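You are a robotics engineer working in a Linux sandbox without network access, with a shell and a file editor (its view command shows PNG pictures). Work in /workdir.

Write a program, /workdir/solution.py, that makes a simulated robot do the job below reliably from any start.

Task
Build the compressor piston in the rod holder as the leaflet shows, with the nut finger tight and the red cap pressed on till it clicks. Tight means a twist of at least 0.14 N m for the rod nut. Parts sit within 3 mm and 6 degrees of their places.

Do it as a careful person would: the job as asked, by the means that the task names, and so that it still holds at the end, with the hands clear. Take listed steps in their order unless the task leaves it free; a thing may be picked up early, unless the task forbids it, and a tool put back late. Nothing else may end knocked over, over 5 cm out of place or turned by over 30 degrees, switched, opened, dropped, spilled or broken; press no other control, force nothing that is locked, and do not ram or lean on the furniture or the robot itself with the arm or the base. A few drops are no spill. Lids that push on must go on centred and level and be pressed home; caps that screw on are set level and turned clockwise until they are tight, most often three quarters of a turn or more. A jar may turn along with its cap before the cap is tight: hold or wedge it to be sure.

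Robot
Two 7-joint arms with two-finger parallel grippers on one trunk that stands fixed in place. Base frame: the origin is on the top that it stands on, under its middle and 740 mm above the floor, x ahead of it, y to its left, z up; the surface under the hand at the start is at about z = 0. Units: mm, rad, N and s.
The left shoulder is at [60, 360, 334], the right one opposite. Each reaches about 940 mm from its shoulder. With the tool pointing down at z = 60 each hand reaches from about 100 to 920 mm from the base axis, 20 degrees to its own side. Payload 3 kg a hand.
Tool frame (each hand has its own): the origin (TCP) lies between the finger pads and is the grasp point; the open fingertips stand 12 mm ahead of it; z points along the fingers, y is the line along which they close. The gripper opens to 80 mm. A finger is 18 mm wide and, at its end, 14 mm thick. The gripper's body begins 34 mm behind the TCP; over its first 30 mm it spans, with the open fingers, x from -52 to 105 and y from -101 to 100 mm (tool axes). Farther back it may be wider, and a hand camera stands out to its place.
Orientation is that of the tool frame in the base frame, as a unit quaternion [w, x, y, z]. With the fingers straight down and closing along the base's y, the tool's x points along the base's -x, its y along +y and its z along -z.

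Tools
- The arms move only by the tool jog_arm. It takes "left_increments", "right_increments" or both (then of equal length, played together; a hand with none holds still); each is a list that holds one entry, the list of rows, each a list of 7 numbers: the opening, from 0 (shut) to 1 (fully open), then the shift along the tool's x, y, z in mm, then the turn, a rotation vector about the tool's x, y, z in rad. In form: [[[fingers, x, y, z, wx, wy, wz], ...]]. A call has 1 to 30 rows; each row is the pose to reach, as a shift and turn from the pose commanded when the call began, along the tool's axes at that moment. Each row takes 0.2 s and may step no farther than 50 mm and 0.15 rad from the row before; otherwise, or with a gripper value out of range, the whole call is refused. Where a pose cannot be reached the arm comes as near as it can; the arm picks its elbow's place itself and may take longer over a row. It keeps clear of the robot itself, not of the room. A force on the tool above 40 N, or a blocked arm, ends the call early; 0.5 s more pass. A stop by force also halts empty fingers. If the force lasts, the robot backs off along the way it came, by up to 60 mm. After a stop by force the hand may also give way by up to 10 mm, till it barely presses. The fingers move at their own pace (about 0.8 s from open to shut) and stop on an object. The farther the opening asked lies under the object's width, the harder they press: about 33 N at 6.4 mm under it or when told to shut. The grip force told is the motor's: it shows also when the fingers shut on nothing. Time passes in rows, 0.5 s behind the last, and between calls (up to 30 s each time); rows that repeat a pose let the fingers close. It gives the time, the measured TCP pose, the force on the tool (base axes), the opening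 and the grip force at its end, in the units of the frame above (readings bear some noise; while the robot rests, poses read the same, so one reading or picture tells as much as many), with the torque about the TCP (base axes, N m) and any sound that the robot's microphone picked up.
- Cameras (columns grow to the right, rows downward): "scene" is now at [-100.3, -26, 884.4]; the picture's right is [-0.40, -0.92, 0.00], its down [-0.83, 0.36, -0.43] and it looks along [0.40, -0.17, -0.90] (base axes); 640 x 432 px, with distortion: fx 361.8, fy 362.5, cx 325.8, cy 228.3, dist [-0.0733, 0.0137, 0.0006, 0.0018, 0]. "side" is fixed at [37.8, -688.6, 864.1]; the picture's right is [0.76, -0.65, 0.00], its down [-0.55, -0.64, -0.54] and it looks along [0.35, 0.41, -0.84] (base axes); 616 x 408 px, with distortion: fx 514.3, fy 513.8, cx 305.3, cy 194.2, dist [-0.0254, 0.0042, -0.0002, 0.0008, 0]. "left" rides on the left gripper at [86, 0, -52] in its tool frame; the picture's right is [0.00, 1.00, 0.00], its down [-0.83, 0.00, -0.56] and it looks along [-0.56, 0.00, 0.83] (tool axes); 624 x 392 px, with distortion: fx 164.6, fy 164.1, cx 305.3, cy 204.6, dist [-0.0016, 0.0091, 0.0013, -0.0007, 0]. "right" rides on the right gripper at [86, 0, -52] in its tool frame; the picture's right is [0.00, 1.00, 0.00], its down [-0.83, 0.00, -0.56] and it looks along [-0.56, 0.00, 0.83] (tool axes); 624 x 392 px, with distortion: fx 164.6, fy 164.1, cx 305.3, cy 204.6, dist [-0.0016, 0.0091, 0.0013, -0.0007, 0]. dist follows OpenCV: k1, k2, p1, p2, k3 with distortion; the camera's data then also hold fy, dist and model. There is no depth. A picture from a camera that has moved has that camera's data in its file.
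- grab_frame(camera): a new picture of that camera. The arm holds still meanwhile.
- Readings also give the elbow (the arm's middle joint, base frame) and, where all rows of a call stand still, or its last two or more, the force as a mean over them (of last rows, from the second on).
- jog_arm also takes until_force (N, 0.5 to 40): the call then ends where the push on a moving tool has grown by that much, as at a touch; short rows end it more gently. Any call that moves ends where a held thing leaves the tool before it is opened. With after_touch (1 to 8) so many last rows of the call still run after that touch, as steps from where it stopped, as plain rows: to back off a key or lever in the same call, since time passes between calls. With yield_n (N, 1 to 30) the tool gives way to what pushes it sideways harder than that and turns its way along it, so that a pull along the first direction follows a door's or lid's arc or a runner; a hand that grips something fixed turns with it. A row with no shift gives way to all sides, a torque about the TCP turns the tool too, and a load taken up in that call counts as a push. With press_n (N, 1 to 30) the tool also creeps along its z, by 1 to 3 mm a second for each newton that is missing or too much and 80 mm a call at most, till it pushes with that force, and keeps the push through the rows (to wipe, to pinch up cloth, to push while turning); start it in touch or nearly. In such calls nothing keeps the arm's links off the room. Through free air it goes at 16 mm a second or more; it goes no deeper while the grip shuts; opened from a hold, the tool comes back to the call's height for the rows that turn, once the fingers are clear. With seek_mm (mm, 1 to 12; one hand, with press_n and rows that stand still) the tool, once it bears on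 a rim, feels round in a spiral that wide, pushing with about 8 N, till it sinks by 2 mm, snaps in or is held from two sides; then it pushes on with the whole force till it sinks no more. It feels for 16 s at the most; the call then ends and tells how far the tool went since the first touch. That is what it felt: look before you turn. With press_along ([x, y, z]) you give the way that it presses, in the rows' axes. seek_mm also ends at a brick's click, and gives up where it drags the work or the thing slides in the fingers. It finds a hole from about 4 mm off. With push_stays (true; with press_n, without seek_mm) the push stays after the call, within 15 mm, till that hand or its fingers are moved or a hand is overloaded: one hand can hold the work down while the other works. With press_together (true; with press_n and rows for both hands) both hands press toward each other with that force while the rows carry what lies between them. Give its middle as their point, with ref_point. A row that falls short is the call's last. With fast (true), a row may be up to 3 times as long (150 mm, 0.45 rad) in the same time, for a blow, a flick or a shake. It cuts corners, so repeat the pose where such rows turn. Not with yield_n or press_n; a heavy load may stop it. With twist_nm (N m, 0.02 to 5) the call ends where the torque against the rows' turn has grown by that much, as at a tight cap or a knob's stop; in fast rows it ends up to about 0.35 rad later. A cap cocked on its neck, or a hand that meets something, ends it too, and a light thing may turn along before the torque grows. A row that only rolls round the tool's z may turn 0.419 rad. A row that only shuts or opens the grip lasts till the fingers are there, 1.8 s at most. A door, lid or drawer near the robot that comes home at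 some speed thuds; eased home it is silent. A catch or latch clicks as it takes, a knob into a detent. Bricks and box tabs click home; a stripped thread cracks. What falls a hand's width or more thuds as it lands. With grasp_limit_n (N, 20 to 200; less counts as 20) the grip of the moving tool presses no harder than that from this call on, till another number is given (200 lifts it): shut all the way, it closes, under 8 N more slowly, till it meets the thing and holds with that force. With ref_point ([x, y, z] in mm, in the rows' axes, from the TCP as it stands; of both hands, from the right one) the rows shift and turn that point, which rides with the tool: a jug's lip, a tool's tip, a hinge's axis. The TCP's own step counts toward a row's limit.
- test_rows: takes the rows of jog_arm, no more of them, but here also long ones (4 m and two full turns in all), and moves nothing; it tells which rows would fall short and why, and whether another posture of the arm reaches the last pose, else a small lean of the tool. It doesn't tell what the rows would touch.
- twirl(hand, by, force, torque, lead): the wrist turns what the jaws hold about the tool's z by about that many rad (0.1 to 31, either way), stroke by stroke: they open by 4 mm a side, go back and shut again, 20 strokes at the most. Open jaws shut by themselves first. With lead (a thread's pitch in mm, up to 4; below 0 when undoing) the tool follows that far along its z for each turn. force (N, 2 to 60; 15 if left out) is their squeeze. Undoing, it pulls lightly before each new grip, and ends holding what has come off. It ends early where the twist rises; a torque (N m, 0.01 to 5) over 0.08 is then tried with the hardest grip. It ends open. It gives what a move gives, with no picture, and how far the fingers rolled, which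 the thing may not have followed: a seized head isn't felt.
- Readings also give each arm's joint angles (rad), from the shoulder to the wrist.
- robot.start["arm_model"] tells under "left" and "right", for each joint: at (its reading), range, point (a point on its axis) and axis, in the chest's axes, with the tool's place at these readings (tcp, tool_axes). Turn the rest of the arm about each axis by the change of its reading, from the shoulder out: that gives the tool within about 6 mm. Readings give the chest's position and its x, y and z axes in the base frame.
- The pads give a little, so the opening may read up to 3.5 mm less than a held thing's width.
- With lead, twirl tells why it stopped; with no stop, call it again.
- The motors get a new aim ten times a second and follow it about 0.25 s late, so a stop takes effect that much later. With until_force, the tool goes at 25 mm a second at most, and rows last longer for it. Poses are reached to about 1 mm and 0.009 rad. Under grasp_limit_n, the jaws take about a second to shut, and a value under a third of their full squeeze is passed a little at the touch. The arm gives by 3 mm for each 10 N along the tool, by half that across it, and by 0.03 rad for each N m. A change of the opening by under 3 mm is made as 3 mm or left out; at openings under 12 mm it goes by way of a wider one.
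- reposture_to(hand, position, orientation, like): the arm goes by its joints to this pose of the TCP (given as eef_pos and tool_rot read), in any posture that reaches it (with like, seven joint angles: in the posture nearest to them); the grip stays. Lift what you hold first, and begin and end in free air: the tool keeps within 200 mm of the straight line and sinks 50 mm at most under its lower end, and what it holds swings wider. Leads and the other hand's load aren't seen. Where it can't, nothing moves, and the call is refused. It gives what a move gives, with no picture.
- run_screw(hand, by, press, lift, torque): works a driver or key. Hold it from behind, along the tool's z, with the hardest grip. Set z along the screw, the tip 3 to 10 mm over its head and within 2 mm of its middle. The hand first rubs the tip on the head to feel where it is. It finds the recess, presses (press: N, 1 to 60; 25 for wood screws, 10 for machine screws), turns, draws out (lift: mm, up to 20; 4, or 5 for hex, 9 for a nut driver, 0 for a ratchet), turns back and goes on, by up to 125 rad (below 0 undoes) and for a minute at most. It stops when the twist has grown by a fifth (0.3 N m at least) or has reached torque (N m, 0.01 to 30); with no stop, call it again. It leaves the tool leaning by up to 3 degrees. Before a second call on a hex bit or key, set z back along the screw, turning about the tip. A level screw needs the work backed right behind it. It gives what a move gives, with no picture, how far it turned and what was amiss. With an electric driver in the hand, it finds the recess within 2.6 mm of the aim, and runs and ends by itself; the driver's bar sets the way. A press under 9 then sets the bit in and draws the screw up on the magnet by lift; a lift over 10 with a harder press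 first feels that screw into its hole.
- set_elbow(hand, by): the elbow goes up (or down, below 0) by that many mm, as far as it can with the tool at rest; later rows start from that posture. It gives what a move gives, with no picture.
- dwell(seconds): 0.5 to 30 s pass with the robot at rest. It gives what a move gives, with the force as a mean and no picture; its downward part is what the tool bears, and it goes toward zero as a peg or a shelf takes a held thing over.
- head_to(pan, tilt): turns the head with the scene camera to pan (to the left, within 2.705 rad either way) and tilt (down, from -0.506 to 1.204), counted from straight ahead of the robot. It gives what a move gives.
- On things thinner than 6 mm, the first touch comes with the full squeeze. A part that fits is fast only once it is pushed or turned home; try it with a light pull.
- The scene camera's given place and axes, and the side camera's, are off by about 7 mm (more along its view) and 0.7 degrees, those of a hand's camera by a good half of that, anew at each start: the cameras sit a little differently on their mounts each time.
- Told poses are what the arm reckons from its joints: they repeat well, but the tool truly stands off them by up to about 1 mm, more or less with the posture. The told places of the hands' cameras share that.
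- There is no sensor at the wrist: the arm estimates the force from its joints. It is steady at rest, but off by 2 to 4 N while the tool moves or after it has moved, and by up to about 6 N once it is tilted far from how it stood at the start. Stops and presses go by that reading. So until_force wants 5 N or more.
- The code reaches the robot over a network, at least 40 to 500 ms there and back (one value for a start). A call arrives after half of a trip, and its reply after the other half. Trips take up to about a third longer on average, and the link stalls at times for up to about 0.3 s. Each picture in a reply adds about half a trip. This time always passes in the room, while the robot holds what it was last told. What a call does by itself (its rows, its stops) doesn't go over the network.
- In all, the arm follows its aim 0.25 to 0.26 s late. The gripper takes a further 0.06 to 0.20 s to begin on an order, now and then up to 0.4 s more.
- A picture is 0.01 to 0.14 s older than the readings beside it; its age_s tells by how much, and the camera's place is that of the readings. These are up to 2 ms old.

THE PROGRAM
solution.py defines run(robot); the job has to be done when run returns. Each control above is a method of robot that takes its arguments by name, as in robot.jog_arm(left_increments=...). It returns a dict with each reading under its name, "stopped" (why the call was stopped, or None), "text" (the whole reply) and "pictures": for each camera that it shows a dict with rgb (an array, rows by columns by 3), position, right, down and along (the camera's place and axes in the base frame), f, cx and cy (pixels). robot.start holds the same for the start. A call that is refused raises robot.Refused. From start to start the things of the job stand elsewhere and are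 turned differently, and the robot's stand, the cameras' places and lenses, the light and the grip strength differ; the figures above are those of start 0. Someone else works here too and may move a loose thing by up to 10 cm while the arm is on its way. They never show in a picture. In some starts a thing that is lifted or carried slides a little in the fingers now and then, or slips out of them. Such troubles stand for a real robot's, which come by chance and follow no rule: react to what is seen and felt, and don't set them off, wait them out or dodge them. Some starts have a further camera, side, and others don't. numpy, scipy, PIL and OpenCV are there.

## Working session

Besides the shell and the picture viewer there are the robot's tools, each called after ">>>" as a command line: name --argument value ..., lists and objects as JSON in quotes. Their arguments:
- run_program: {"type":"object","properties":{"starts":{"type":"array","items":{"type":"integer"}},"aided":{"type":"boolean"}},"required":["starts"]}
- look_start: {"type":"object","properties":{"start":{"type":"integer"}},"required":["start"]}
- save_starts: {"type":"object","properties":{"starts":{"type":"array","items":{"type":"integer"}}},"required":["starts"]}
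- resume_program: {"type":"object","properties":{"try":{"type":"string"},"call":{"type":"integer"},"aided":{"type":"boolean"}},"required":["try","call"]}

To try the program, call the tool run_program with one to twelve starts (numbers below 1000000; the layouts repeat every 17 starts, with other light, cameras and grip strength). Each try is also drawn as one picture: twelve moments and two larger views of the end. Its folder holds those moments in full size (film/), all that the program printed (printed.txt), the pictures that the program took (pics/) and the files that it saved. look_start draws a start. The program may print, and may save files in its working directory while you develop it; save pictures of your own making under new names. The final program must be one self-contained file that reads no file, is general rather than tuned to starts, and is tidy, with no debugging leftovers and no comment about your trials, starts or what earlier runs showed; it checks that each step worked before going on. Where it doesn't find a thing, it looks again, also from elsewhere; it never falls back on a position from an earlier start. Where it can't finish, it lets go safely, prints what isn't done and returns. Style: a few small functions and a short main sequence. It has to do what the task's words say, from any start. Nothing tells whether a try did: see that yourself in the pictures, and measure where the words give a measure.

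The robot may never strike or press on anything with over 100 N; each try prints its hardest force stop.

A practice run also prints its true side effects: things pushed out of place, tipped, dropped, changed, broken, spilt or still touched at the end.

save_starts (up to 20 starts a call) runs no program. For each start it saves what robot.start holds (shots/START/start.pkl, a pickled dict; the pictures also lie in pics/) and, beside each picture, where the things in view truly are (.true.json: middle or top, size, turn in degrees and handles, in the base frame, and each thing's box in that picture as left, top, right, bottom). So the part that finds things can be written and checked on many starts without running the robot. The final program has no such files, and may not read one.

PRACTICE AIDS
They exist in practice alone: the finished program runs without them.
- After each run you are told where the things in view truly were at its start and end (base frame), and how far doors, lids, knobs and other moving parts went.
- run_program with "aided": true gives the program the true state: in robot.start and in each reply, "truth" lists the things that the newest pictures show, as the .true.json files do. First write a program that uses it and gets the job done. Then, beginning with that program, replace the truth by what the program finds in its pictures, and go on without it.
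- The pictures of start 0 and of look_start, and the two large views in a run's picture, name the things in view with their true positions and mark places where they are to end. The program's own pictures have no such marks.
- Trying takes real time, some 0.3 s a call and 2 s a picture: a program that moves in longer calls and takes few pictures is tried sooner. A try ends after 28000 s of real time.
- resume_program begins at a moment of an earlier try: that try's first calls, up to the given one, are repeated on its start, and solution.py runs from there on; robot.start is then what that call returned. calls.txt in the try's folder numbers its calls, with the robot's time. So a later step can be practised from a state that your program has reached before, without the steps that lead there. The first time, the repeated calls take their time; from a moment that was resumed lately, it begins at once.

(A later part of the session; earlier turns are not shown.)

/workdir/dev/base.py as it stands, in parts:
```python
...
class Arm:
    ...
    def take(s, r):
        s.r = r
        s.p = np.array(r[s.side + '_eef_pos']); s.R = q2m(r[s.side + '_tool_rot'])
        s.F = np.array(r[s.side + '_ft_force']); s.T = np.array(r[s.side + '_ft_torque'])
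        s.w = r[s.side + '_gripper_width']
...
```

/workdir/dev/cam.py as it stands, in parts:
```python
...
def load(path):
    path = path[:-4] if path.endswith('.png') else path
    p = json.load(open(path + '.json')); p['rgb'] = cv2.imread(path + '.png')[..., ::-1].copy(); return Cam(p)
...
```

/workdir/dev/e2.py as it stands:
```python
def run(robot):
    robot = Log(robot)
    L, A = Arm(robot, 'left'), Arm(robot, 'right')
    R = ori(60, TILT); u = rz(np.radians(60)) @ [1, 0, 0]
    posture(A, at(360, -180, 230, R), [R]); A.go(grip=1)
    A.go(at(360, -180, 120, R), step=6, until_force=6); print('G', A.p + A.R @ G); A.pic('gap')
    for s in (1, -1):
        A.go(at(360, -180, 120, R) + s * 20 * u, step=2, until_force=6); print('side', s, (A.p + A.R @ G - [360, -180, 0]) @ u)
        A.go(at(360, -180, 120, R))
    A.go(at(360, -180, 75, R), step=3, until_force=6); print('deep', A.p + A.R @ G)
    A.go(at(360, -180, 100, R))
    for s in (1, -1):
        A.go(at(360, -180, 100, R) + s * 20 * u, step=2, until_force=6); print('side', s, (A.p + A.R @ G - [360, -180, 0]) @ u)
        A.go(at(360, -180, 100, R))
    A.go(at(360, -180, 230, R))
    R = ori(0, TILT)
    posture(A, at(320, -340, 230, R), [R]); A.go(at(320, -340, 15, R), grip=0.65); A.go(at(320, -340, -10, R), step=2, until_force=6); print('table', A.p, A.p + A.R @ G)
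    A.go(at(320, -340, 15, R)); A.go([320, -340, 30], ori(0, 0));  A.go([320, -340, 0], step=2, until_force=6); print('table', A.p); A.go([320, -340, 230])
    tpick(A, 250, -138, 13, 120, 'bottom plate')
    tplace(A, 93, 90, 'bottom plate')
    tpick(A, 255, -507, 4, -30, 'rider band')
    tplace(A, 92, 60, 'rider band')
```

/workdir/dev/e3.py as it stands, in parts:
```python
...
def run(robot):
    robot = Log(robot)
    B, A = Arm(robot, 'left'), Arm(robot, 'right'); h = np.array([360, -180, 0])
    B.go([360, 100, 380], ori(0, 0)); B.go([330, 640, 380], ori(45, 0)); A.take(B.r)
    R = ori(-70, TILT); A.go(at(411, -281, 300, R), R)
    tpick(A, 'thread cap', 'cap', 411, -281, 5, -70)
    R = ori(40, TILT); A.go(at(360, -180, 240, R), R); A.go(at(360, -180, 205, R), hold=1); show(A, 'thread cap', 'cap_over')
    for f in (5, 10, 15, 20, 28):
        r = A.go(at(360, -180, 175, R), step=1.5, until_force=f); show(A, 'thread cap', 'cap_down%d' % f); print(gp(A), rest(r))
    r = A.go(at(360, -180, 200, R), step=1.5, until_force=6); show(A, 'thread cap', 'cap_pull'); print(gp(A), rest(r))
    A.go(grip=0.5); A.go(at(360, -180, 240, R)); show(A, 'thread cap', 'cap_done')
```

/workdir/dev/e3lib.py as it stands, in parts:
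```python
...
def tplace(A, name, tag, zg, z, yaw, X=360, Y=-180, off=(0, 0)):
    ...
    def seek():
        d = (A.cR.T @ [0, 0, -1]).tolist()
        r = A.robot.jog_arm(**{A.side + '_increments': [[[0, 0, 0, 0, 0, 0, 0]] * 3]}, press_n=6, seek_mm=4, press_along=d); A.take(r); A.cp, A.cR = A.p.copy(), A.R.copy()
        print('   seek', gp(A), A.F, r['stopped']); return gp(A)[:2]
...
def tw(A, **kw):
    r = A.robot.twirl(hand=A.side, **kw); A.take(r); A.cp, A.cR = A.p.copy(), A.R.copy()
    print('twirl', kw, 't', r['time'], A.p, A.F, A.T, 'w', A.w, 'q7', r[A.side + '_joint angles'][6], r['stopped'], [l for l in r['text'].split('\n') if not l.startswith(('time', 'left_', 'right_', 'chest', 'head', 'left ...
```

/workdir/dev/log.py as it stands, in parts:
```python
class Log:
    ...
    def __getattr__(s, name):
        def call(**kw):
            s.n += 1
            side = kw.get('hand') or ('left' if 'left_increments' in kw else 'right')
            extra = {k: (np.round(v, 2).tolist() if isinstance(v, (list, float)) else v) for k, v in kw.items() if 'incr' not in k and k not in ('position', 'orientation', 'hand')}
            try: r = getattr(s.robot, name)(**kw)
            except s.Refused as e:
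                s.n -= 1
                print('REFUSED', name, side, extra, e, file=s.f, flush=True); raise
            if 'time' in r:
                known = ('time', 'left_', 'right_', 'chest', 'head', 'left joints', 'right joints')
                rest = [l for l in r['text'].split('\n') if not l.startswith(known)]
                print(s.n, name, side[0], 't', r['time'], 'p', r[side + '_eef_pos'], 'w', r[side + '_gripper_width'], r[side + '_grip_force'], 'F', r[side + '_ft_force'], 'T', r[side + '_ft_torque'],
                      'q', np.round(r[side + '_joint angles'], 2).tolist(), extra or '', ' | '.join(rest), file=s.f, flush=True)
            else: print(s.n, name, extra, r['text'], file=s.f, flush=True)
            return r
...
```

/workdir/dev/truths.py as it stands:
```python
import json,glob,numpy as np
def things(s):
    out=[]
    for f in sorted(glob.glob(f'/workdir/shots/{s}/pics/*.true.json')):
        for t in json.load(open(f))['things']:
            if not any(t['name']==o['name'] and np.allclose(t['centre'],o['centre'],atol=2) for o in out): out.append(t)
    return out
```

View /workdir/start0/pics/000_scene.png

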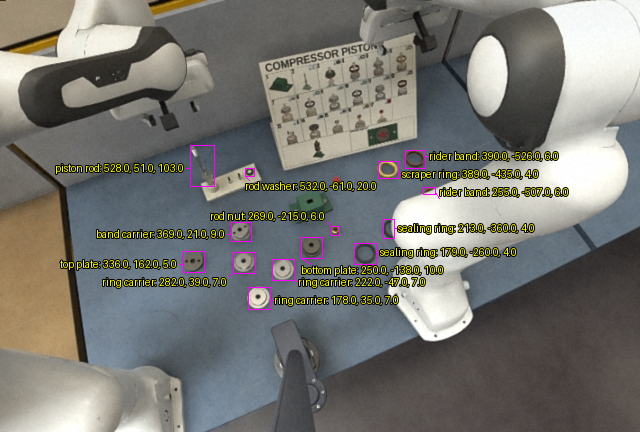

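```bash
cd /workdir; cat > /tmp/lay.py <<'E'
from truths import *
import cv2
ims=[]
for s in range(17):
    im=np.full((300,420,3),255,np.uint8); T=things(s)
    names=[t['name'] for t in T]
    hold=[t for t in T if 'holder' in t['name']]
    y0=-180 if s in (0,5,14) else 220
    f=lambda x,y:(int(210-(y-y0)*0.45),int(300-x*0.42))
    for t in T:
        c=t['centre']; col={'bottom plate':(0,0,0),'ring carrier':(150,150,150),'band carrier':(200,0,0),'top plate':(200,0,200),'rider band':(30,70,120),'scraper ring':(0,200,220),'sealing ring':(50,50,50),'rod nut':(0,120,0),'thread cap':(0,0,255)}.get(t['name'],(0,160,0))
        if max(t['size'][:2])<60: cv2.circle(im,f(c[0],c[1]),max(2,int(t['size'][0]*.22)),col,2 if 'ring'==t['name'][-4:] or 'band'==t['name'][-4:] else -1)
        else:
            b=cv2.boxPoints(((0,0),tuple(t['size'][:2]),t['yaw'])); cv2.polylines(im,[np.int32([f(c[0]+a,c[1]+b_) for a,b_ in b])],True,col,1)
    for sy in (360,-360): cv2.circle(im,f(60,sy),30,(255,200,200),1)
    cv2.putText(im,str(s),(5,15),0,.5,(0,0,0)); cv2.rectangle(im,(0,0),(419,299),(0,0,0)); ims.append(im)
    print(s,len(T),sorted(set(names)-set(t['name'] for t in things(0))))
while len(ims)%4: ims.append(ims[0]*0+255)
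cv2.imwrite('v/layouts.png',np.vstack([np.hstack(ims[i:i+4]) for i in range(0,len(ims),4)]))
E
dev/py /tmp/lay.py
```

```text
0 16 []
1 16 []
2 16 []
3 16 []
4 16 []
5 16 []
6 16 []
7 16 []
8 16 []
9 16 []
10 16 []
11 16 ['leaflet', 'thread cap']
12 16 []
13 16 []
14 16 []
15 16 []
16 16 ['thread cap']
```

View /workdir/v/layouts.png

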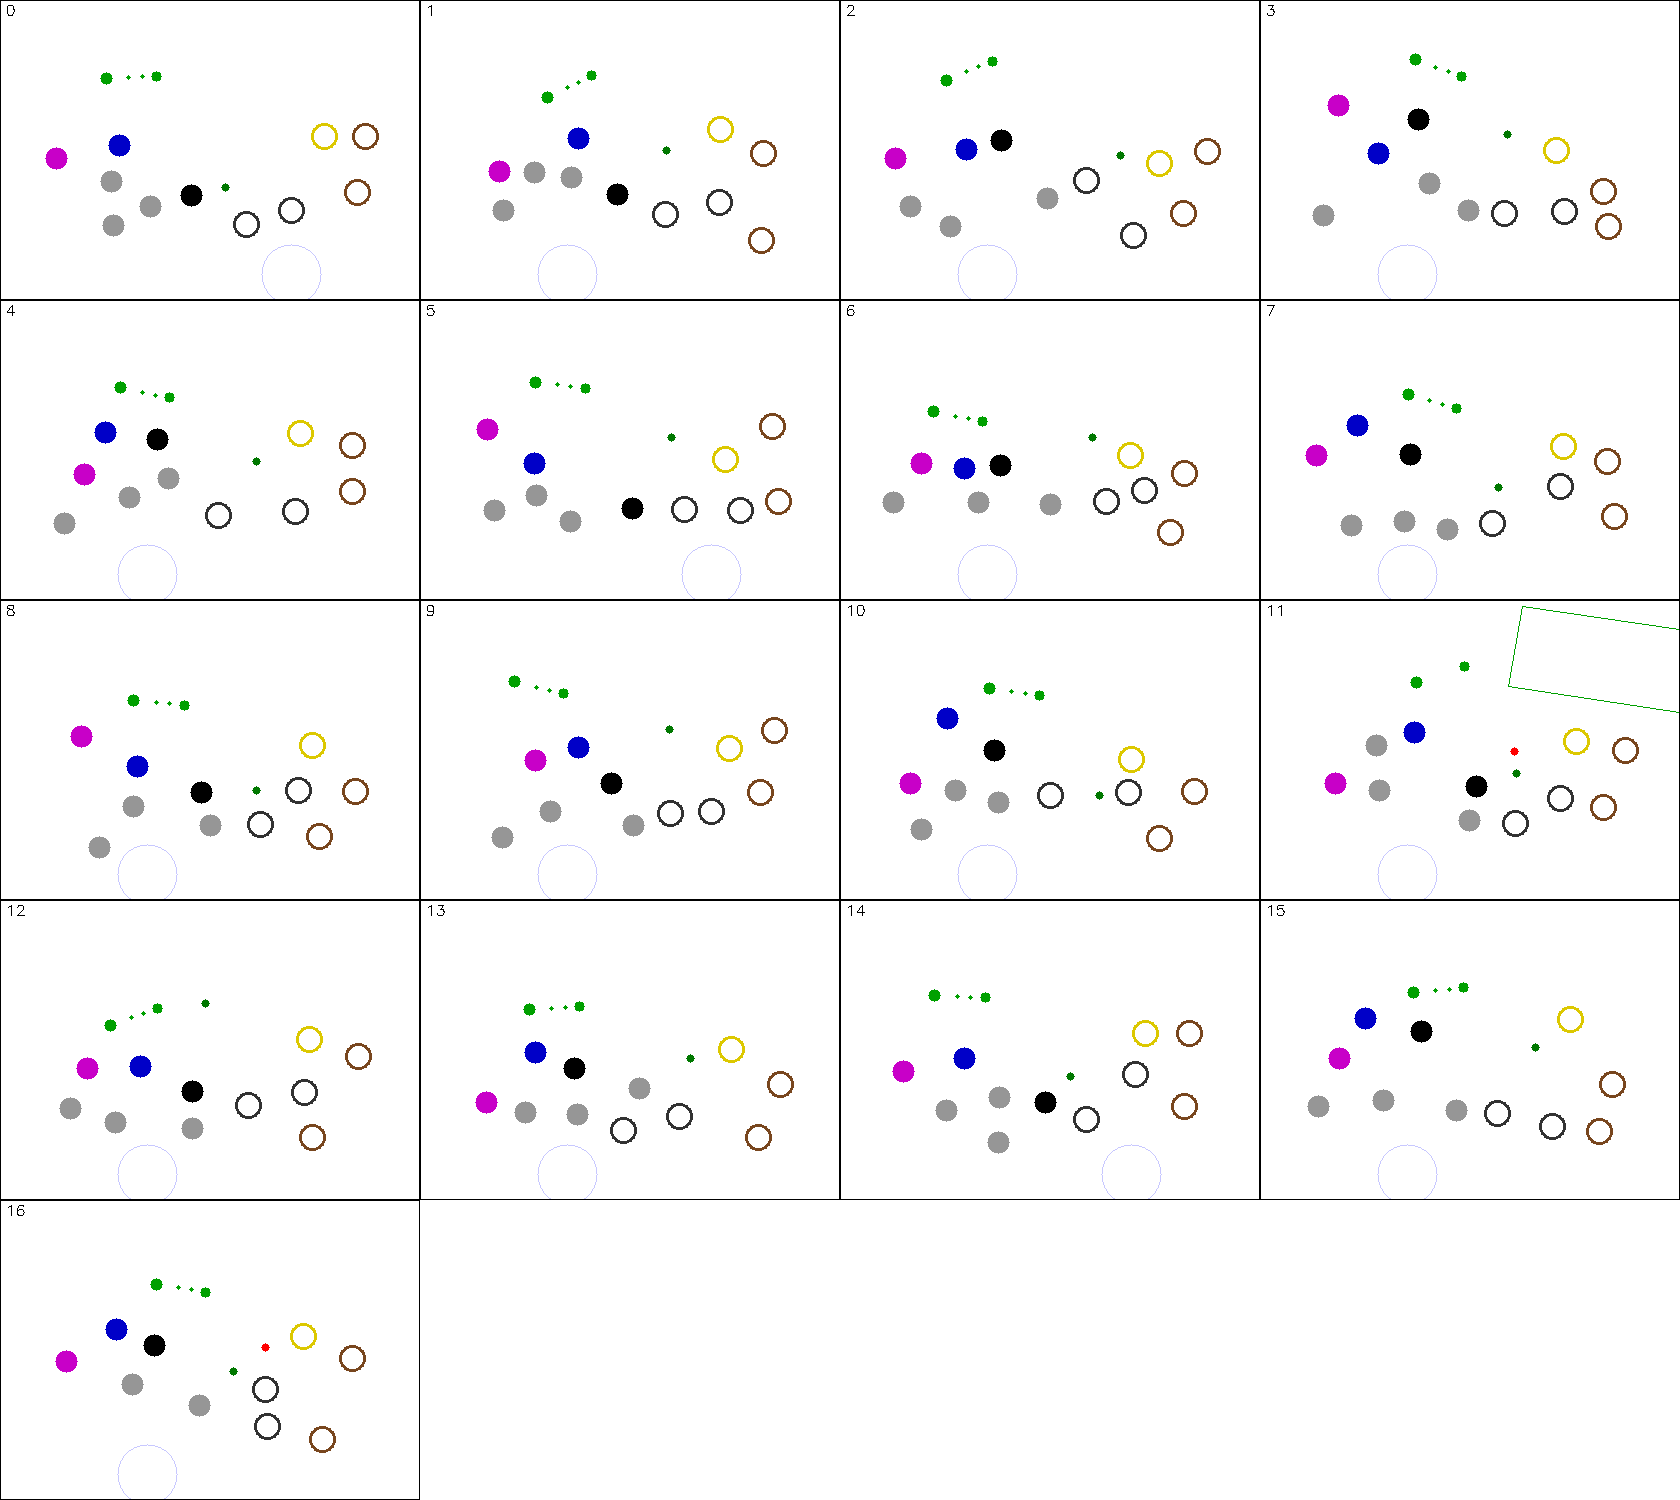

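```bash
cd /workdir; cat > dev/s1_geom.py <<'E'
"""Builds the compressor piston in its rod holder, with one arm and that arm's camera.

Lengths are mm and angles rad, in the base frame unless said otherwise. A pose is
(x, y, z, yaw, lean): the tool's place, and its wrist leaning by `lean` toward `yaw`.
Discs are held at a slant, so that the rod can pass through them and clear the hand.
"""
from collections import namedtuple

import cv2
import numpy as np
from scipy.spatial.transform import Rotation


class Trouble(Exception):
    """A step could not be done."""


# ---------------------------------------------------------------- geometry

def turn(axis, angle):
    """Rotation matrices about the x, y or z axis (0, 1, 2)."""
    angle = np.asarray(angle, float)
    i, j = (axis + 1) % 3, (axis + 2) % 3
    matrix = np.zeros(angle.shape + (3, 3))
    matrix[..., axis, axis] = 1
    matrix[..., i, i] = matrix[..., j, j] = np.cos(angle)
    matrix[..., j, i], matrix[..., i, j] = np.sin(angle), -np.sin(angle)
    return matrix


def attitude(yaw, lean):
    return turn(2, yaw) @ turn(1, np.asarray(lean) + np.pi)


def wrap(angle, period=2 * np.pi):
    return (angle + period / 2) % period - period / 2


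def heading(yaw):
    return np.array([np.cos(yaw), np.sin(yaw)])


def pose_at(place, z, yaw, lean=0.0, point=(0, 0, 0)):
    """The pose that brings a point of the tool frame to a place and height."""
    return np.r_[np.r_[place[:2], z] - attitude(yaw, lean) @ point, yaw, lean]


def at_height(pose, z):
    pose = np.array(pose, float)
    pose[..., 2] = z
    return pose


# An obstacle is an upright prism on the table: a rectangle, grown by a radius.
Block = namedtuple('Block', 'x y top radius yaw half_length half_width', defaults=(0, 0, 0, 0))


def distance_to(block, points):
    local = (points - [block.x, block.y, block.top]) @ turn(2, block.yaw)
    beside = np.maximum(np.abs(local[..., :2]) - [block.half_length, block.half_width], 0)
    beside = np.maximum(np.linalg.norm(beside, axis=-1) - block.radius, 0)
    return np.hypot(beside, np.maximum(local[..., 2], 0))


E
cat > dev/s3_motion.py <<'E'
# ---------------------------------------------------------------- the arm

SHOULDERS = {'left': np.array([60.0, 360, 334]), 'right': np.array([60.0, -360, 334])}
SIGNS = {'left': np.array([-1, 1, -1, 1, -1, 1, -1]), 'right': np.ones(7)}
LINKS = np.array([(0, 0, 0), (0, 0, 0), (0, 0, 316), (82.5, 0, 0), (-82.5, 0, 384), (0, 0, 0), (-88, 0, 207)])
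LOWEST = np.array([-2.862, -1.727, -2.862, 0.105, -2.862, -0.575, -3.647])
HIGHEST = np.array([2.862, 1.727, 2.862, 3.036, 2.862, 3.124, 2.076])
HOME = np.array([0.2, -0.35, 0, 2.2, 0, 1.3, -0.2])
BALLS = np.array(  # the arm as spheres: link, x, y, z, radius
    [(0, 0, 0, -290, 80), (0, 0, 0, -200, 65), (0, 0, -20, -130, 60), (0, 0, -60, -60, 58), (0, 0, -65, 0, 62),
     (1, 0, 65, 0, 62), (1, 0, 55, 70, 58), (1, 0, 0, 140, 60), (2, 0, 0, -100, 60), (2, 40, 35, -45, 58),
     (2, 82.5, 55, 0, 58), (3, 0, -55, 0, 58), (3, -45, -35, 50, 58), (3, -82.5, 0, 110, 60), (4, 0, 0, -220, 60),
     (4, 0, 45, -160, 45), (4, 0, 80, -110, 36), (4, 0, 85, -60, 36), (4, 0, 75, 0, 54), (5, 0, 0, 0, 54),
     (5, -45, 0, 0, 50), (5, -88, 0, -35, 48), (5, -88, 0, 25, 47), (6, 0, 0, -140, 46), (6, -42, -42, -140, 30),
     (6, 0, 0, -105, 34), (6, -40, 0, -66, 21), (6, 92, 0, -64, 21)]
    + [(6, 0, y, z, 26) for y in range(-81, 82, 27) for z in (-56, -95)])
MAST = np.c_[np.linspace((10, 0, 0), (-100, 0, 885), 12), np.full(12, 60)]
CARRY = 255  # height of the tool from which a held part clears the rod


def frames(side, joints):
    """Origin and axes of each link; the last is the tool."""
    joints = joints * SIGNS[side]
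    origin, axes, found = SHOULDERS[side], np.eye(3), []
    for k, link in enumerate(LINKS):
        origin = origin + axes @ link
        axes = axes @ turn(1 if k % 2 else 2, joints[..., k])
        found.append((origin, axes))
    return found


def spheres(side, joints, balls):
    links = frames(side, joints)
    return np.stack([links[int(b[0])][0] + links[int(b[0])][1] @ b[1:4] for b in balls], -2)


def follow(side, joints, paths):
    """The joint angles with which the arm follows each path, and by how much it falls short."""
    joints, trail, short = np.tile(joints, (len(paths), 1)), [], 0
    for poses in np.swapaxes(paths, 0, 1):
        for _ in range(2):
            links = frames(side, joints)
            tool, axes = links[-1]
            twist = Rotation.from_matrix(attitude(poses[:, 3], poses[:, 4]) @ axes.transpose(0, 2, 1)).as_rotvec()
            error = np.c_[(poses[:, :3] - tool) / 300, twist]
            pivots = [a[:, :, 1 if k % 2 else 2] * SIGNS[side][k] for k, (_, a) in enumerate(links)]
            jacobian = np.stack([np.c_[np.cross(a, tool - o) / 300, a] for a, (o, _) in zip(pivots, links)], -1)
            weights = np.linalg.solve(jacobian @ jacobian.transpose(0, 2, 1) + 1e-4 * np.eye(6), error[..., None])
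            joints = joints + np.clip((weights * jacobian).sum(1), -0.5, 0.5)
        trail.append(joints)
        short = np.maximum(short, np.linalg.norm(error, axis=1))
    return np.stack(trail, 1), short


class Arm:
    def __init__(self, robot, side):
        self.robot, self.side, self.opening = robot, side, 80.0
        self.other = 'left' if side == 'right' else 'right'
        self.read(robot.start)

    def read(self, reply, trust=1.0):
        """Take in a reply, and draw the pose believed to be commanded toward the measured one."""
        self.reply = reply
        self.position = np.array(reply[self.side + '_eef_pos'])
        self.axes = Rotation.from_quat(np.roll(reply[self.side + '_tool_rot'], -1)).as_matrix()
        self.joints = np.array(reply[self.side + '_joint angles'])
        self.width = reply[self.side + '_gripper_width']
        if trust < 1:
            place, axes = self.pose[:3], attitude(*self.pose[3:])
            twist = Rotation.from_matrix(self.axes @ axes.T).as_rotvec()
            self.aim = place + trust * (self.position - place), Rotation.from_rotvec(trust * twist).as_matrix() @ axes
        else:
            yaw = np.arctan2(-self.axes[0, 1], self.axes[1, 1])
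            lean = np.arctan2(-self.axes[:2, 2] @ heading(yaw), -self.axes[2, 2])
            self.pose, self.aim = np.r_[self.position, yaw, lean], (self.position, self.axes)

    def path(self, corners, step, swing):
        """Poses from corner to corner, on arcs round the shoulder; works on many routes at once."""
        corners, shoulder = np.array(corners, float), SHOULDERS[self.side][:2]
        x, y = np.moveaxis(corners[..., :2] - shoulder, -1, 0)
        corners[..., 0], corners[..., 1] = np.hypot(x, y), np.unwrap(np.arctan2(y, x))
        legs = []
        for a, b in zip(np.moveaxis(corners, -2, 0), np.moveaxis(corners, -2, 0)[1:]):
            change = np.moveaxis(b - a, -1, 0)
            length = np.linalg.norm([change[0], change[1] * np.maximum(a, b)[..., 0], change[2]], axis=0)
            count = int(max(length.max() / step, np.hypot(*change[3:]).max() / swing)) + 1
            legs.append(np.linspace(a, b, count + 1, axis=-2)[..., 1:, :])
        poses = np.concatenate(legs, -2)
        poses[..., :2] = shoulder + poses[..., :1] * np.moveaxis(heading(poses[..., 1]), 0, -1)
        return poses

    def rows(self, poses):
        place, axes = self.aim
        turns = Rotation.from_matrix(axes.T @ attitude(poses[:, 3], poses[:, 4])).as_rotvec()
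        rows = np.c_[np.full(len(poses), self.opening / 80), (poses[:, :3] - place) @ axes, turns]
        return {self.side + '_increments': [rows.tolist()]}

    def move(self, *corners, step=40, **options):
        """Go through these poses; tell why the arm stopped before the last, or None."""
        poses = self.path([self.pose, *corners], step, 0.125)
        poses = np.r_[poses, poses[-1:]]
        for part in np.array_split(poses, len(poses) // 24 + 1):
            reply = self.robot.jog_arm(**self.rows(part), **options)
            self.pose = part[-1]
            short = np.linalg.norm(reply[self.side + '_eef_pos'] - self.pose[:3]) > 8
            if reply['stopped'] or short:
                self.read(reply)
                return reply['stopped'] or 'it fell short'
            self.read(reply, 0.3)
        return None

    def grip(self, opening):
        self.opening = opening
        self.move(self.pose)

    def rise(self, z=CARRY, step=40):
        return self.move(at_height(self.pose, z), step=step) if self.pose[2] < z - 1 else None

    def strain(self, routes, blocks):
        """How near each route comes to the joints' limits, the robot and the room; infinite if it is barred."""
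        joints, short = follow(self.side, self.joints, self.path(routes, 70, 0.25))
        slack = np.minimum(joints - LOWEST, HIGHEST - joints).min(-1)
        cost = np.full(len(routes), np.inf)
        able = (short < 0.02) & (slack.min(1) > 0.06)
        if not able.any():
            return cost
        joints, slack = joints[able], slack[able]
        fingers = [(6, x, side * (self.opening / 2 + 7), z, 8) for side in (-1, 1) for x in (-4, 4) for z in (6, -15)]
        balls = np.r_[BALLS, fingers]
        centres, radii = spheres(self.side, joints, balls), balls[:, 4]
        room = np.min([(distance_to(block, centres[:, :, 8:]) - radii[8:]).min((1, 2)) for block in blocks], 0)
        others = np.c_[spheres(self.other, np.array(self.reply[self.other + '_joint angles']), BALLS), BALLS[:, 4] + 20]
        fixed = np.r_[MAST, others[:12]]
        gaps = [(np.linalg.norm(centres[:, :, 8:] - b[:3], axis=-1) - radii[8:] - b[3]).min((1, 2)) for b in fixed]
        gaps += [(np.linalg.norm(centres[:, :, 18:] - centres[:, :, k:k + 1], axis=-1) - radii[18:] - radii[k]).min((1, 2))
                 for k in range(8)]
        robot = np.min(gaps + [centres[:, :, 8:23, 2].min((1, 2)) - 130], 0)
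        lack = np.maximum(0, [2 - room / 12, 1 - robot / 50, 1 - slack.min(1) / 0.4, 1 - slack[:, -1] / 0.7])
        travel = np.abs(np.diff(joints, axis=1)).sum((1, 2)) + 2 * np.abs(joints[:, -1, 2])
        cost[able] = np.where((room > 1) & (robot > 10), (lack ** 2).sum(0) + 0.03 * travel, np.inf)
        return cost

    def reaches(self, route):
        poses = self.path(route, 70, 0.25)
        poses = poses[np.unique(np.linspace(0, len(poses) - 1, 30).round().astype(int))]
        return 'every row is in reach' in self.robot.test_rows(**self.rows(poses))['text']

    def go_home(self):
        """Unwind the arm, high over the table."""
        self.rise(400)
        place, axes = frames(self.side, HOME)[-1]
        orientation = np.roll(Rotation.from_matrix(axes).as_quat(), 1)
        self.read(self.robot.reposture_to(hand=self.side, position=place.tolist(), orientation=orientation.tolist(),
                                          like=HOME.tolist()))

    def approach(self, choices, blocks, penalties=0.0):
        """Cross over to the first pose of the best of these routes, and return that route; None if all are barred."""
        if self.rise():
            raise Trouble('the hand could not be raised')
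        for unwound in (False, True):
            routes = []
            for choice in np.array(choices):
                swing = wrap(choice[0, 3] - self.pose[3])
                for way in (swing, swing - np.copysign(2 * np.pi, swing)):
                    goals = choice + [0, 0, 0, self.pose[3] + way - choice[0, 3], 0]
                    for z in (CARRY, CARRY + 100):
                        ends = np.array([self.pose, goals[0]])
                        routes.append([self.pose, *at_height(ends, np.maximum(ends[:, 2], z)), *goals])
            routes = np.array(routes)
            cost = self.strain(routes, blocks) + np.repeat(penalties + np.zeros(len(choices)), 4)
            for best in np.argsort(cost)[:6]:
                if cost[best] < (np.inf if unwound else 3) and self.reaches(routes[best]):
                    return None if self.move(*routes[best, 1:4]) else routes[best, 3:]
            if not unwound:
                self.go_home()
        return None


E
cat > dev/fake.py <<'E'
"""kinematic stand-in for the robot, for trying the planner offline"""
import pickle
exec(open('/workdir/dev/s1_geom.py').read()); exec(open('/workdir/dev/s3_motion.py').read())
class Fake:
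    class Refused(Exception): pass
    def __init__(s, start):
        st = pickle.load(open(f'/workdir/shots/{start}/start.pkl', 'rb')); s.q = {k: np.array(st[k + '_joint angles']) for k in ('left', 'right')}
        s.t = 0; s.homes = 0; s.start = s.reply(); s.st = st
    def reply(s):
        r = dict(stopped=None, text='every row is in reach', time=s.t)
        for k, q in s.q.items():
            p, R = frames(k, q)[-1]
            r.update({k + '_eef_pos': p.tolist(), k + '_tool_rot': np.roll(Rotation.from_matrix(R).as_quat(), 1).tolist(), k + '_joint angles': q.tolist(), k + '_gripper_width': 80})
        return r
    def test_rows(s, **kw): return s.reply()
    def reposture_to(s, hand, like, **kw): s.q[hand] = np.array(like); s.t += 5; s.homes += 1; return s.reply()
    def jog_arm(s, **kw):
        k = 'left' if 'left_increments' in kw else 'right'; rows = np.array(kw[k + '_increments'][0]); p, R = frames(k, s.q[k])[-1]
        assert len(rows) <= 30
        d = np.diff(np.r_[np.zeros((1, 3)), rows[:, 1:4]], axis=0); assert np.linalg.norm(d, axis=1).max() < 50
        P = p + rows[:, 1:4] @ R.T; Rs = R @ Rotation.from_rotvec(rows[:, 4:]).as_matrix()
        yaw = np.arctan2(-Rs[:, 0, 1], Rs[:, 1, 1]); lean = np.arctan2(-(Rs[:, :2, 2] * heading(yaw).T).sum(1), -Rs[:, 2, 2])
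        q, short = follow(k, s.q[k], np.c_[P, yaw, lean][None]); s.q[k] = q[0, -1]; s.t += 0.2 * len(rows) + 0.8
        return s.reply()
E
cat > /tmp/t.py <<'E'
from fake import *
for side in ('left','right'):
    p,R=frames(side,HOME)[-1]; print(p.round(),R.round(2))
print(attitude(0.3,0.7).round(3))
for s in range(17):
    r=Fake(s).start; print(s,[np.round(r[k+'_eef_pos']).tolist() for k in ('left','right')],[np.round(r[k+'_joint angles'],1).tolist() for k in ('left','right')])
E
dev/py /tmp/t.py
```

```text
[498. 271. 425.] [[-0.92  0.39 -0.01]
 [ 0.39  0.92  0.  ]
 [ 0.01 -0.   -1.  ]]
[ 498. -271.  425.] [[-0.92 -0.39 -0.01]
 [-0.39  0.92 -0.  ]
 [ 0.01  0.   -1.  ]]
[[-0.731 -0.296 -0.615]
 [-0.226  0.955 -0.19 ]
 [ 0.644  0.    -0.765]]
0 [[517.0, 53.0, 324.0], [499.0, -473.0, 333.0]] [[0.6, 0.0, 0.0, 2.1, 0.0, 1.1, 0.6], [-0.3, -0.3, 0.0, 2.4, 0.0, 1.0, -0.2]]
1 [[428.0, 518.0, 356.0], [600.0, 32.0, 292.0]] [[-0.5, -0.5, 0.0, 2.5, 0.0, 1.1, -0.4], [0.6, 0.4, 0.1, 1.6, -0.0, 1.1, 0.6]]
2 [[376.0, 557.0, 304.0], [556.0, 65.0, 277.0]] [[-0.6, -0.5, 0.0, 2.7, 0.0, 1.0, -0.6], [0.6, 0.4, 0.1, 1.7, -0.0, 1.1, 0.7]]
3 [[336.0, 500.0, 288.0], [619.0, 54.0, 294.0]] [[0.1, -0.8, -0.5, 2.8, -0.4, 1.1, -0.1], [0.6, 0.5, 0.1, 1.5, -0.0, 1.2, 0.7]]
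4 [[444.0, 504.0, 321.0], [561.0, 104.0, 335.0]] [[-0.4, -0.4, 0.1, 2.5, 0.0, 1.0, -0.4], [0.7, 0.4, 0.1, 1.5, -0.0, 1.2, 0.8]]
5 [[645.0, 30.0, 304.0], [470.0, -480.0, 293.0]] [[0.4, 0.4, 0.2, 1.6, -0.1, 1.2, 0.6], [-0.3, -0.3, 0.0, 2.5, 0.0, 0.9, -0.3]]
6 [[379.0, 476.0, 308.0], [525.0, 36.0, 272.0]] [[-0.4, -0.6, 0.0, 2.7, 0.0, 1.0, -0.3], [0.6, 0.2, 0.1, 1.9, -0.0, 1.0, 0.7]]
7 [[450.0, 515.0, 361.0], [579.0, 58.0, 341.0]] [[-0.4, -0.4, -0.0, 2.4, -0.0, 1.1, -0.4], [0.6, 0.4, 0.1, 1.6, -0.0, 1.2, 0.7]]
8 [[457.0, 492.0, 340.0], [479.0, 75.0, 268.0]] [[-0.3, -0.4, 0.0, 2.5, 0.0, 1.1, -0.3], [0.7, 0.2, 0.1, 1.9, -0.0, 1.0, 0.8]]
9 [[416.0, 460.0, 362.0], [574.0, 36.0, 355.0]] [[-0.3, -0.6, 0.0, 2.6, -0.0, 1.2, -0.3], [0.6, 0.3, 0.1, 1.6, -0.0, 1.2, 0.7]]
10 [[329.0, 471.0, 296.0], [550.0, 105.0, 336.0]] [[0.1, -0.9, -0.5, 2.9, -0.4, 1.2, -0.0], [0.7, 0.4, 0.1, 1.5, -0.0, 1.2, 0.8]]
11 [[457.0, 492.0, 316.0], [556.0, 62.0, 356.0]] [[-0.3, -0.4, -0.0, 2.5, -0.0, 1.0, -0.3], [0.6, 0.3, 0.1, 1.6, -0.0, 1.2, 0.7]]
12 [[447.0, 509.0, 273.0], [531.0, 40.0, 360.0]] [[-0.4, -0.3, 0.0, 2.6, 0.0, 0.9, -0.4], [0.6, 0.2, 0.1, 1.7, -0.0, 1.2, 0.7]]
13 [[386.0, 570.0, 266.0], [522.0, 61.0, 359.0]] [[-0.6, -0.4, 0.1, 2.7, 0.0, 0.9, -0.6], [0.7, 0.2, 0.1, 1.7, -0.0, 1.2, 0.8]]
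14 [[567.0, 69.0, 322.0], [488.0, -462.0, 259.0]] [[0.4, 0.1, 0.1, 1.9, -0.0, 1.1, 0.5], [-0.3, -0.2, 0.0, 2.5, 0.0, 0.8, -0.2]]
15 [[314.0, 476.0, 312.0], [587.0, 26.0, 252.0]] [[0.1, -1.0, -0.5, 2.9, -0.4, 1.2, -0.1], [0.6, 0.4, 0.1, 1.7, -0.0, 1.0, 0.7]]
16 [[460.0, 512.0, 261.0], [559.0, 1.0, 320.0]] [[-0.4, -0.3, 0.0, 2.6, 0.0, 0.8, -0.4], [0.5, 0.2, 0.1, 1.8, -0.0, 1.1, 0.6]]
```

```bash
cd /workdir; python - <<'E'
s=open('dev/s3_motion.py').read()
s=s.replace("""        self.robot, self.side, self.opening = robot, side, 80.0
        self.other = 'left' if side == 'right' else 'right'
""","""        self.robot, self.side, self.opening, self.pose = robot, side, 80.0, np.zeros(5)
        self.other = 'left' if side == 'right' else 'right'
""")
s=s.replace("""            yaw = np.arctan2(-self.axes[0, 1], self.axes[1, 1])
""","""            yaw = self.pose[3] + wrap(np.arctan2(-self.axes[0, 1], self.axes[1, 1]) - self.pose[3])
""")
open('dev/s3_motion.py','w').write(s)
E
cat > dev/shim.py <<'E'


# ---- development only: logs every call and keeps every picture
import pickle as _pickle, traceback as _tb, time as _time
class _Log:
    def __init__(s, robot):
        s.robot = robot; s.start = robot.start; s.Refused = robot.Refused; s.n = 0; s.f = open('log.txt', 'w'); s.last = robot.start
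        _pickle.dump({k: v for k, v in robot.start.items()}, open('start.pkl', 'wb'))
    def __getattr__(s, name):
        def call(**kw):
            s.n += 1
            side = kw.get('hand') or (kw.get('camera') if kw.get('camera') in ('left', 'right') else 'left' if 'left_increments' in kw else 'right')
            extra = {k: (np.round(v, 2).tolist() if isinstance(v, (list, float)) else v) for k, v in kw.items() if 'incr' not in k and k not in ('position', 'orientation', 'hand')}
            who = '/'.join(f.name for f in _tb.extract_stack()[:-1] if 'solution' in f.filename and f.name not in ('run', 'move', '<listcomp>', '<lambda>', '_run'))
            try: r = getattr(s.robot, name)(**kw)
            except s.Refused as e:
                s.n -= 1
                print('REFUSED', name, side, extra, e, file=s.f, flush=True); raise
            if name == 'grab_frame':
                l = s.last
                _pickle.dump(dict(pic=r['pictures'][kw['camera']], p=np.array(l[side + '_eef_pos']), R=Rotation.from_quat(np.roll(l[side + '_tool_rot'], -1)).as_matrix(), w=l[side + '_gripper_width'], truth=r.get('truth'), who=who), open('p%03d.pkl' % s.n, 'wb'))
                print(s.n, 'PIC', who, file=s.f, flush=True)
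            elif 'time' in r and side + '_eef_pos' in r:
                s.last = r
                known = ('time', 'left_', 'right_', 'chest', 'head', 'left joints', 'right joints', 'stops so', 'stopped in')
                rest = [l for l in r['text'].split('\n') if not l.startswith(known)]
                print(s.n, name, side[0], who, 't', r['time'], 'p', r[side + '_eef_pos'], 'w', r[side + '_gripper_width'], 'F', r[side + '_ft_force'],
                      'q', np.round(r[side + '_joint angles'], 2).tolist(), extra or '', ' | '.join(rest), file=s.f, flush=True)
            elif 'every row is in reach' not in r['text']: print(s.n, name, extra, r['text'][:300], file=s.f, flush=True)
            return r
        return call
_run = run
def note(*a):
    print(*[np.round(x, 2).tolist() if isinstance(x, (np.ndarray, float, np.floating)) else x for x in a], file=_LOG.f, flush=True)
def run(robot):
    global _LOG
    _LOG = _Log(robot); t = _time.process_time()
    _run(_LOG)
    print('robot time', _LOG.last['time'], 'calls', _LOG.n, 'cpu', round(_time.process_time() - t))
E
cat > dev/x1.py <<'E'
def park(arm):
    shoulder = SHOULDERS[arm.side]
    outward = np.sign(shoulder[1])
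    arm.rise(430)
    arm.move(pose_at(shoulder[:2] + 420 * heading(-0.3 * outward), 430, 0),
             pose_at(shoulder[:2] + 440 * heading(outward), 430, 0.8 * outward))

def run(robot):
    side = 'right' if robot.start['left_eef_pos'][1] < 250 else 'left'
    arm = Arm(robot, side); idle = Arm(robot, arm.other)
    robot.grab_frame(camera='scene')
    park(idle); arm.rise(400)
    y0 = -180 if side == 'right' else 225
    blocks = [Block(1000, 0, 450, 0, 0, 300, 2000), Block(580, 0, 270, 0, 0, 140, 2000)]
    for dy in (350, 175, 0, -175, -350)[::1 if side == 'left' else -1]:
        yaws = np.radians(np.arange(-60, 61, 15))
        r = arm.approach([[pose_at((340, y0 + dy), 430, a, 0.35, (86, 0, -52))] for a in yaws], blocks, 0.3 * yaws ** 2)
        note('route', r)
        robot.grab_frame(camera=side)
    robot.grab_frame(camera='scene')
E
cat dev/s1_geom.py dev/s3_motion.py dev/x1.py dev/shim.py > solution.py
cat > /tmp/t.py <<'E'
from fake import *
import time
exec(open('dev/x1.py').read())
def note(*a): print('  ',np.round(a[1],2) if a[1] is not None else None)
Fake.grab_frame=lambda s,camera: print('  q',s.q.get(camera,np.zeros(1)).round(2))
for s in (0,1,15):
    r=Fake(s); t=time.time(); run(r); print(s,r.t,r.homes,time.time()-t)
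E
dev/py /tmp/t.py
```

```text
  q [0.]
   [[ 4.0296e+02 -5.3000e+02  3.5166e+02  0.0000e+00  3.5000e-01]]
  q [-0.33 -0.31 -0.06  2.32 -0.15  1.47 -0.34]
   [[ 4.0296e+02 -3.5500e+02  3.5166e+02  0.0000e+00  3.5000e-01]]
  q [-0.17 -0.42  0.16  2.41  0.05  1.51 -0.05]
   [[ 4.0296e+02 -1.8000e+02  3.5166e+02  0.0000e+00  3.5000e-01]]
  q [-0.01 -0.33  0.39  2.3   0.24  1.48  0.28]
   [[ 4.0296e+02 -5.0000e+00  3.5166e+02  0.0000e+00  3.5000e-01]]
  q [ 0.1  -0.02  0.6   2.01  0.24  1.43  0.64]
   [[4.0296e+02 1.7000e+02 3.5166e+02 0.0000e+00 3.5000e-01]]
  q [0.37 0.47 0.69 1.48 0.01 1.48 1.03]
  q [0.]
0 20.0 0 0.28978562355041504
  q [0.]
   [[4.0296e+02 5.7500e+02 3.5166e+02 0.0000e+00 3.5000e-01]]
  q [-0.52 -0.26  0.04  2.26 -0.15  1.45 -0.45]
   [[4.0296e+02 4.0000e+02 3.5166e+02 0.0000e+00 3.5000e-01]]
  q [-0.36 -0.43  0.23  2.4   0.04  1.5  -0.17]
   [[4.0296e+02 2.2500e+02 3.5166e+02 0.0000e+00 3.5000e-01]]
  q [-0.2  -0.4   0.46  2.34  0.24  1.51  0.14]
   [[4.0296e+02 5.0000e+01 3.5166e+02 0.0000e+00 3.5000e-01]]
  q [-0.1  -0.14  0.71  2.1   0.29  1.45  0.52]
   [[ 4.0296e+02 -1.2500e+02  3.5166e+02  0.0000e+00  3.5000e-01]]
  q [0.15 0.37 0.85 1.65 0.02 1.44 0.98]
  q [0.]
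1 21.4 0 0.27320313453674316
  q [0.]
   [[4.0296e+02 5.7500e+02 3.5166e+02 0.0000e+00 3.5000e-01]]
  q [ 0.23 -0.33 -0.65  2.25 -0.32  1.5  -0.28]
   [[4.0296e+02 4.0000e+02 3.5166e+02 0.0000e+00 3.5000e-01]]
  q [ 0.36 -0.45 -0.41  2.4  -0.17  1.52  0.06]
   [[4.0296e+02 2.2500e+02 3.5166e+02 0.0000e+00 3.5000e-01]]
  q [ 0.53 -0.36 -0.2   2.35  0.05  1.47  0.35]
   [[4.0296e+02 5.0000e+01 3.5166e+02 0.0000e+00 3.5000e-01]]
  q [ 0.68 -0.1  -0.03  2.11  0.21  1.43  0.59]
   [[ 4.0296e+02 -1.2500e+02  3.5166e+02  0.0000e+00  3.5000e-01]]
  q [0.8  0.27 0.08 1.65 0.25 1.46 0.82]
  q [0.]
15 21.799999999999997 0 0.2662503719329834
```

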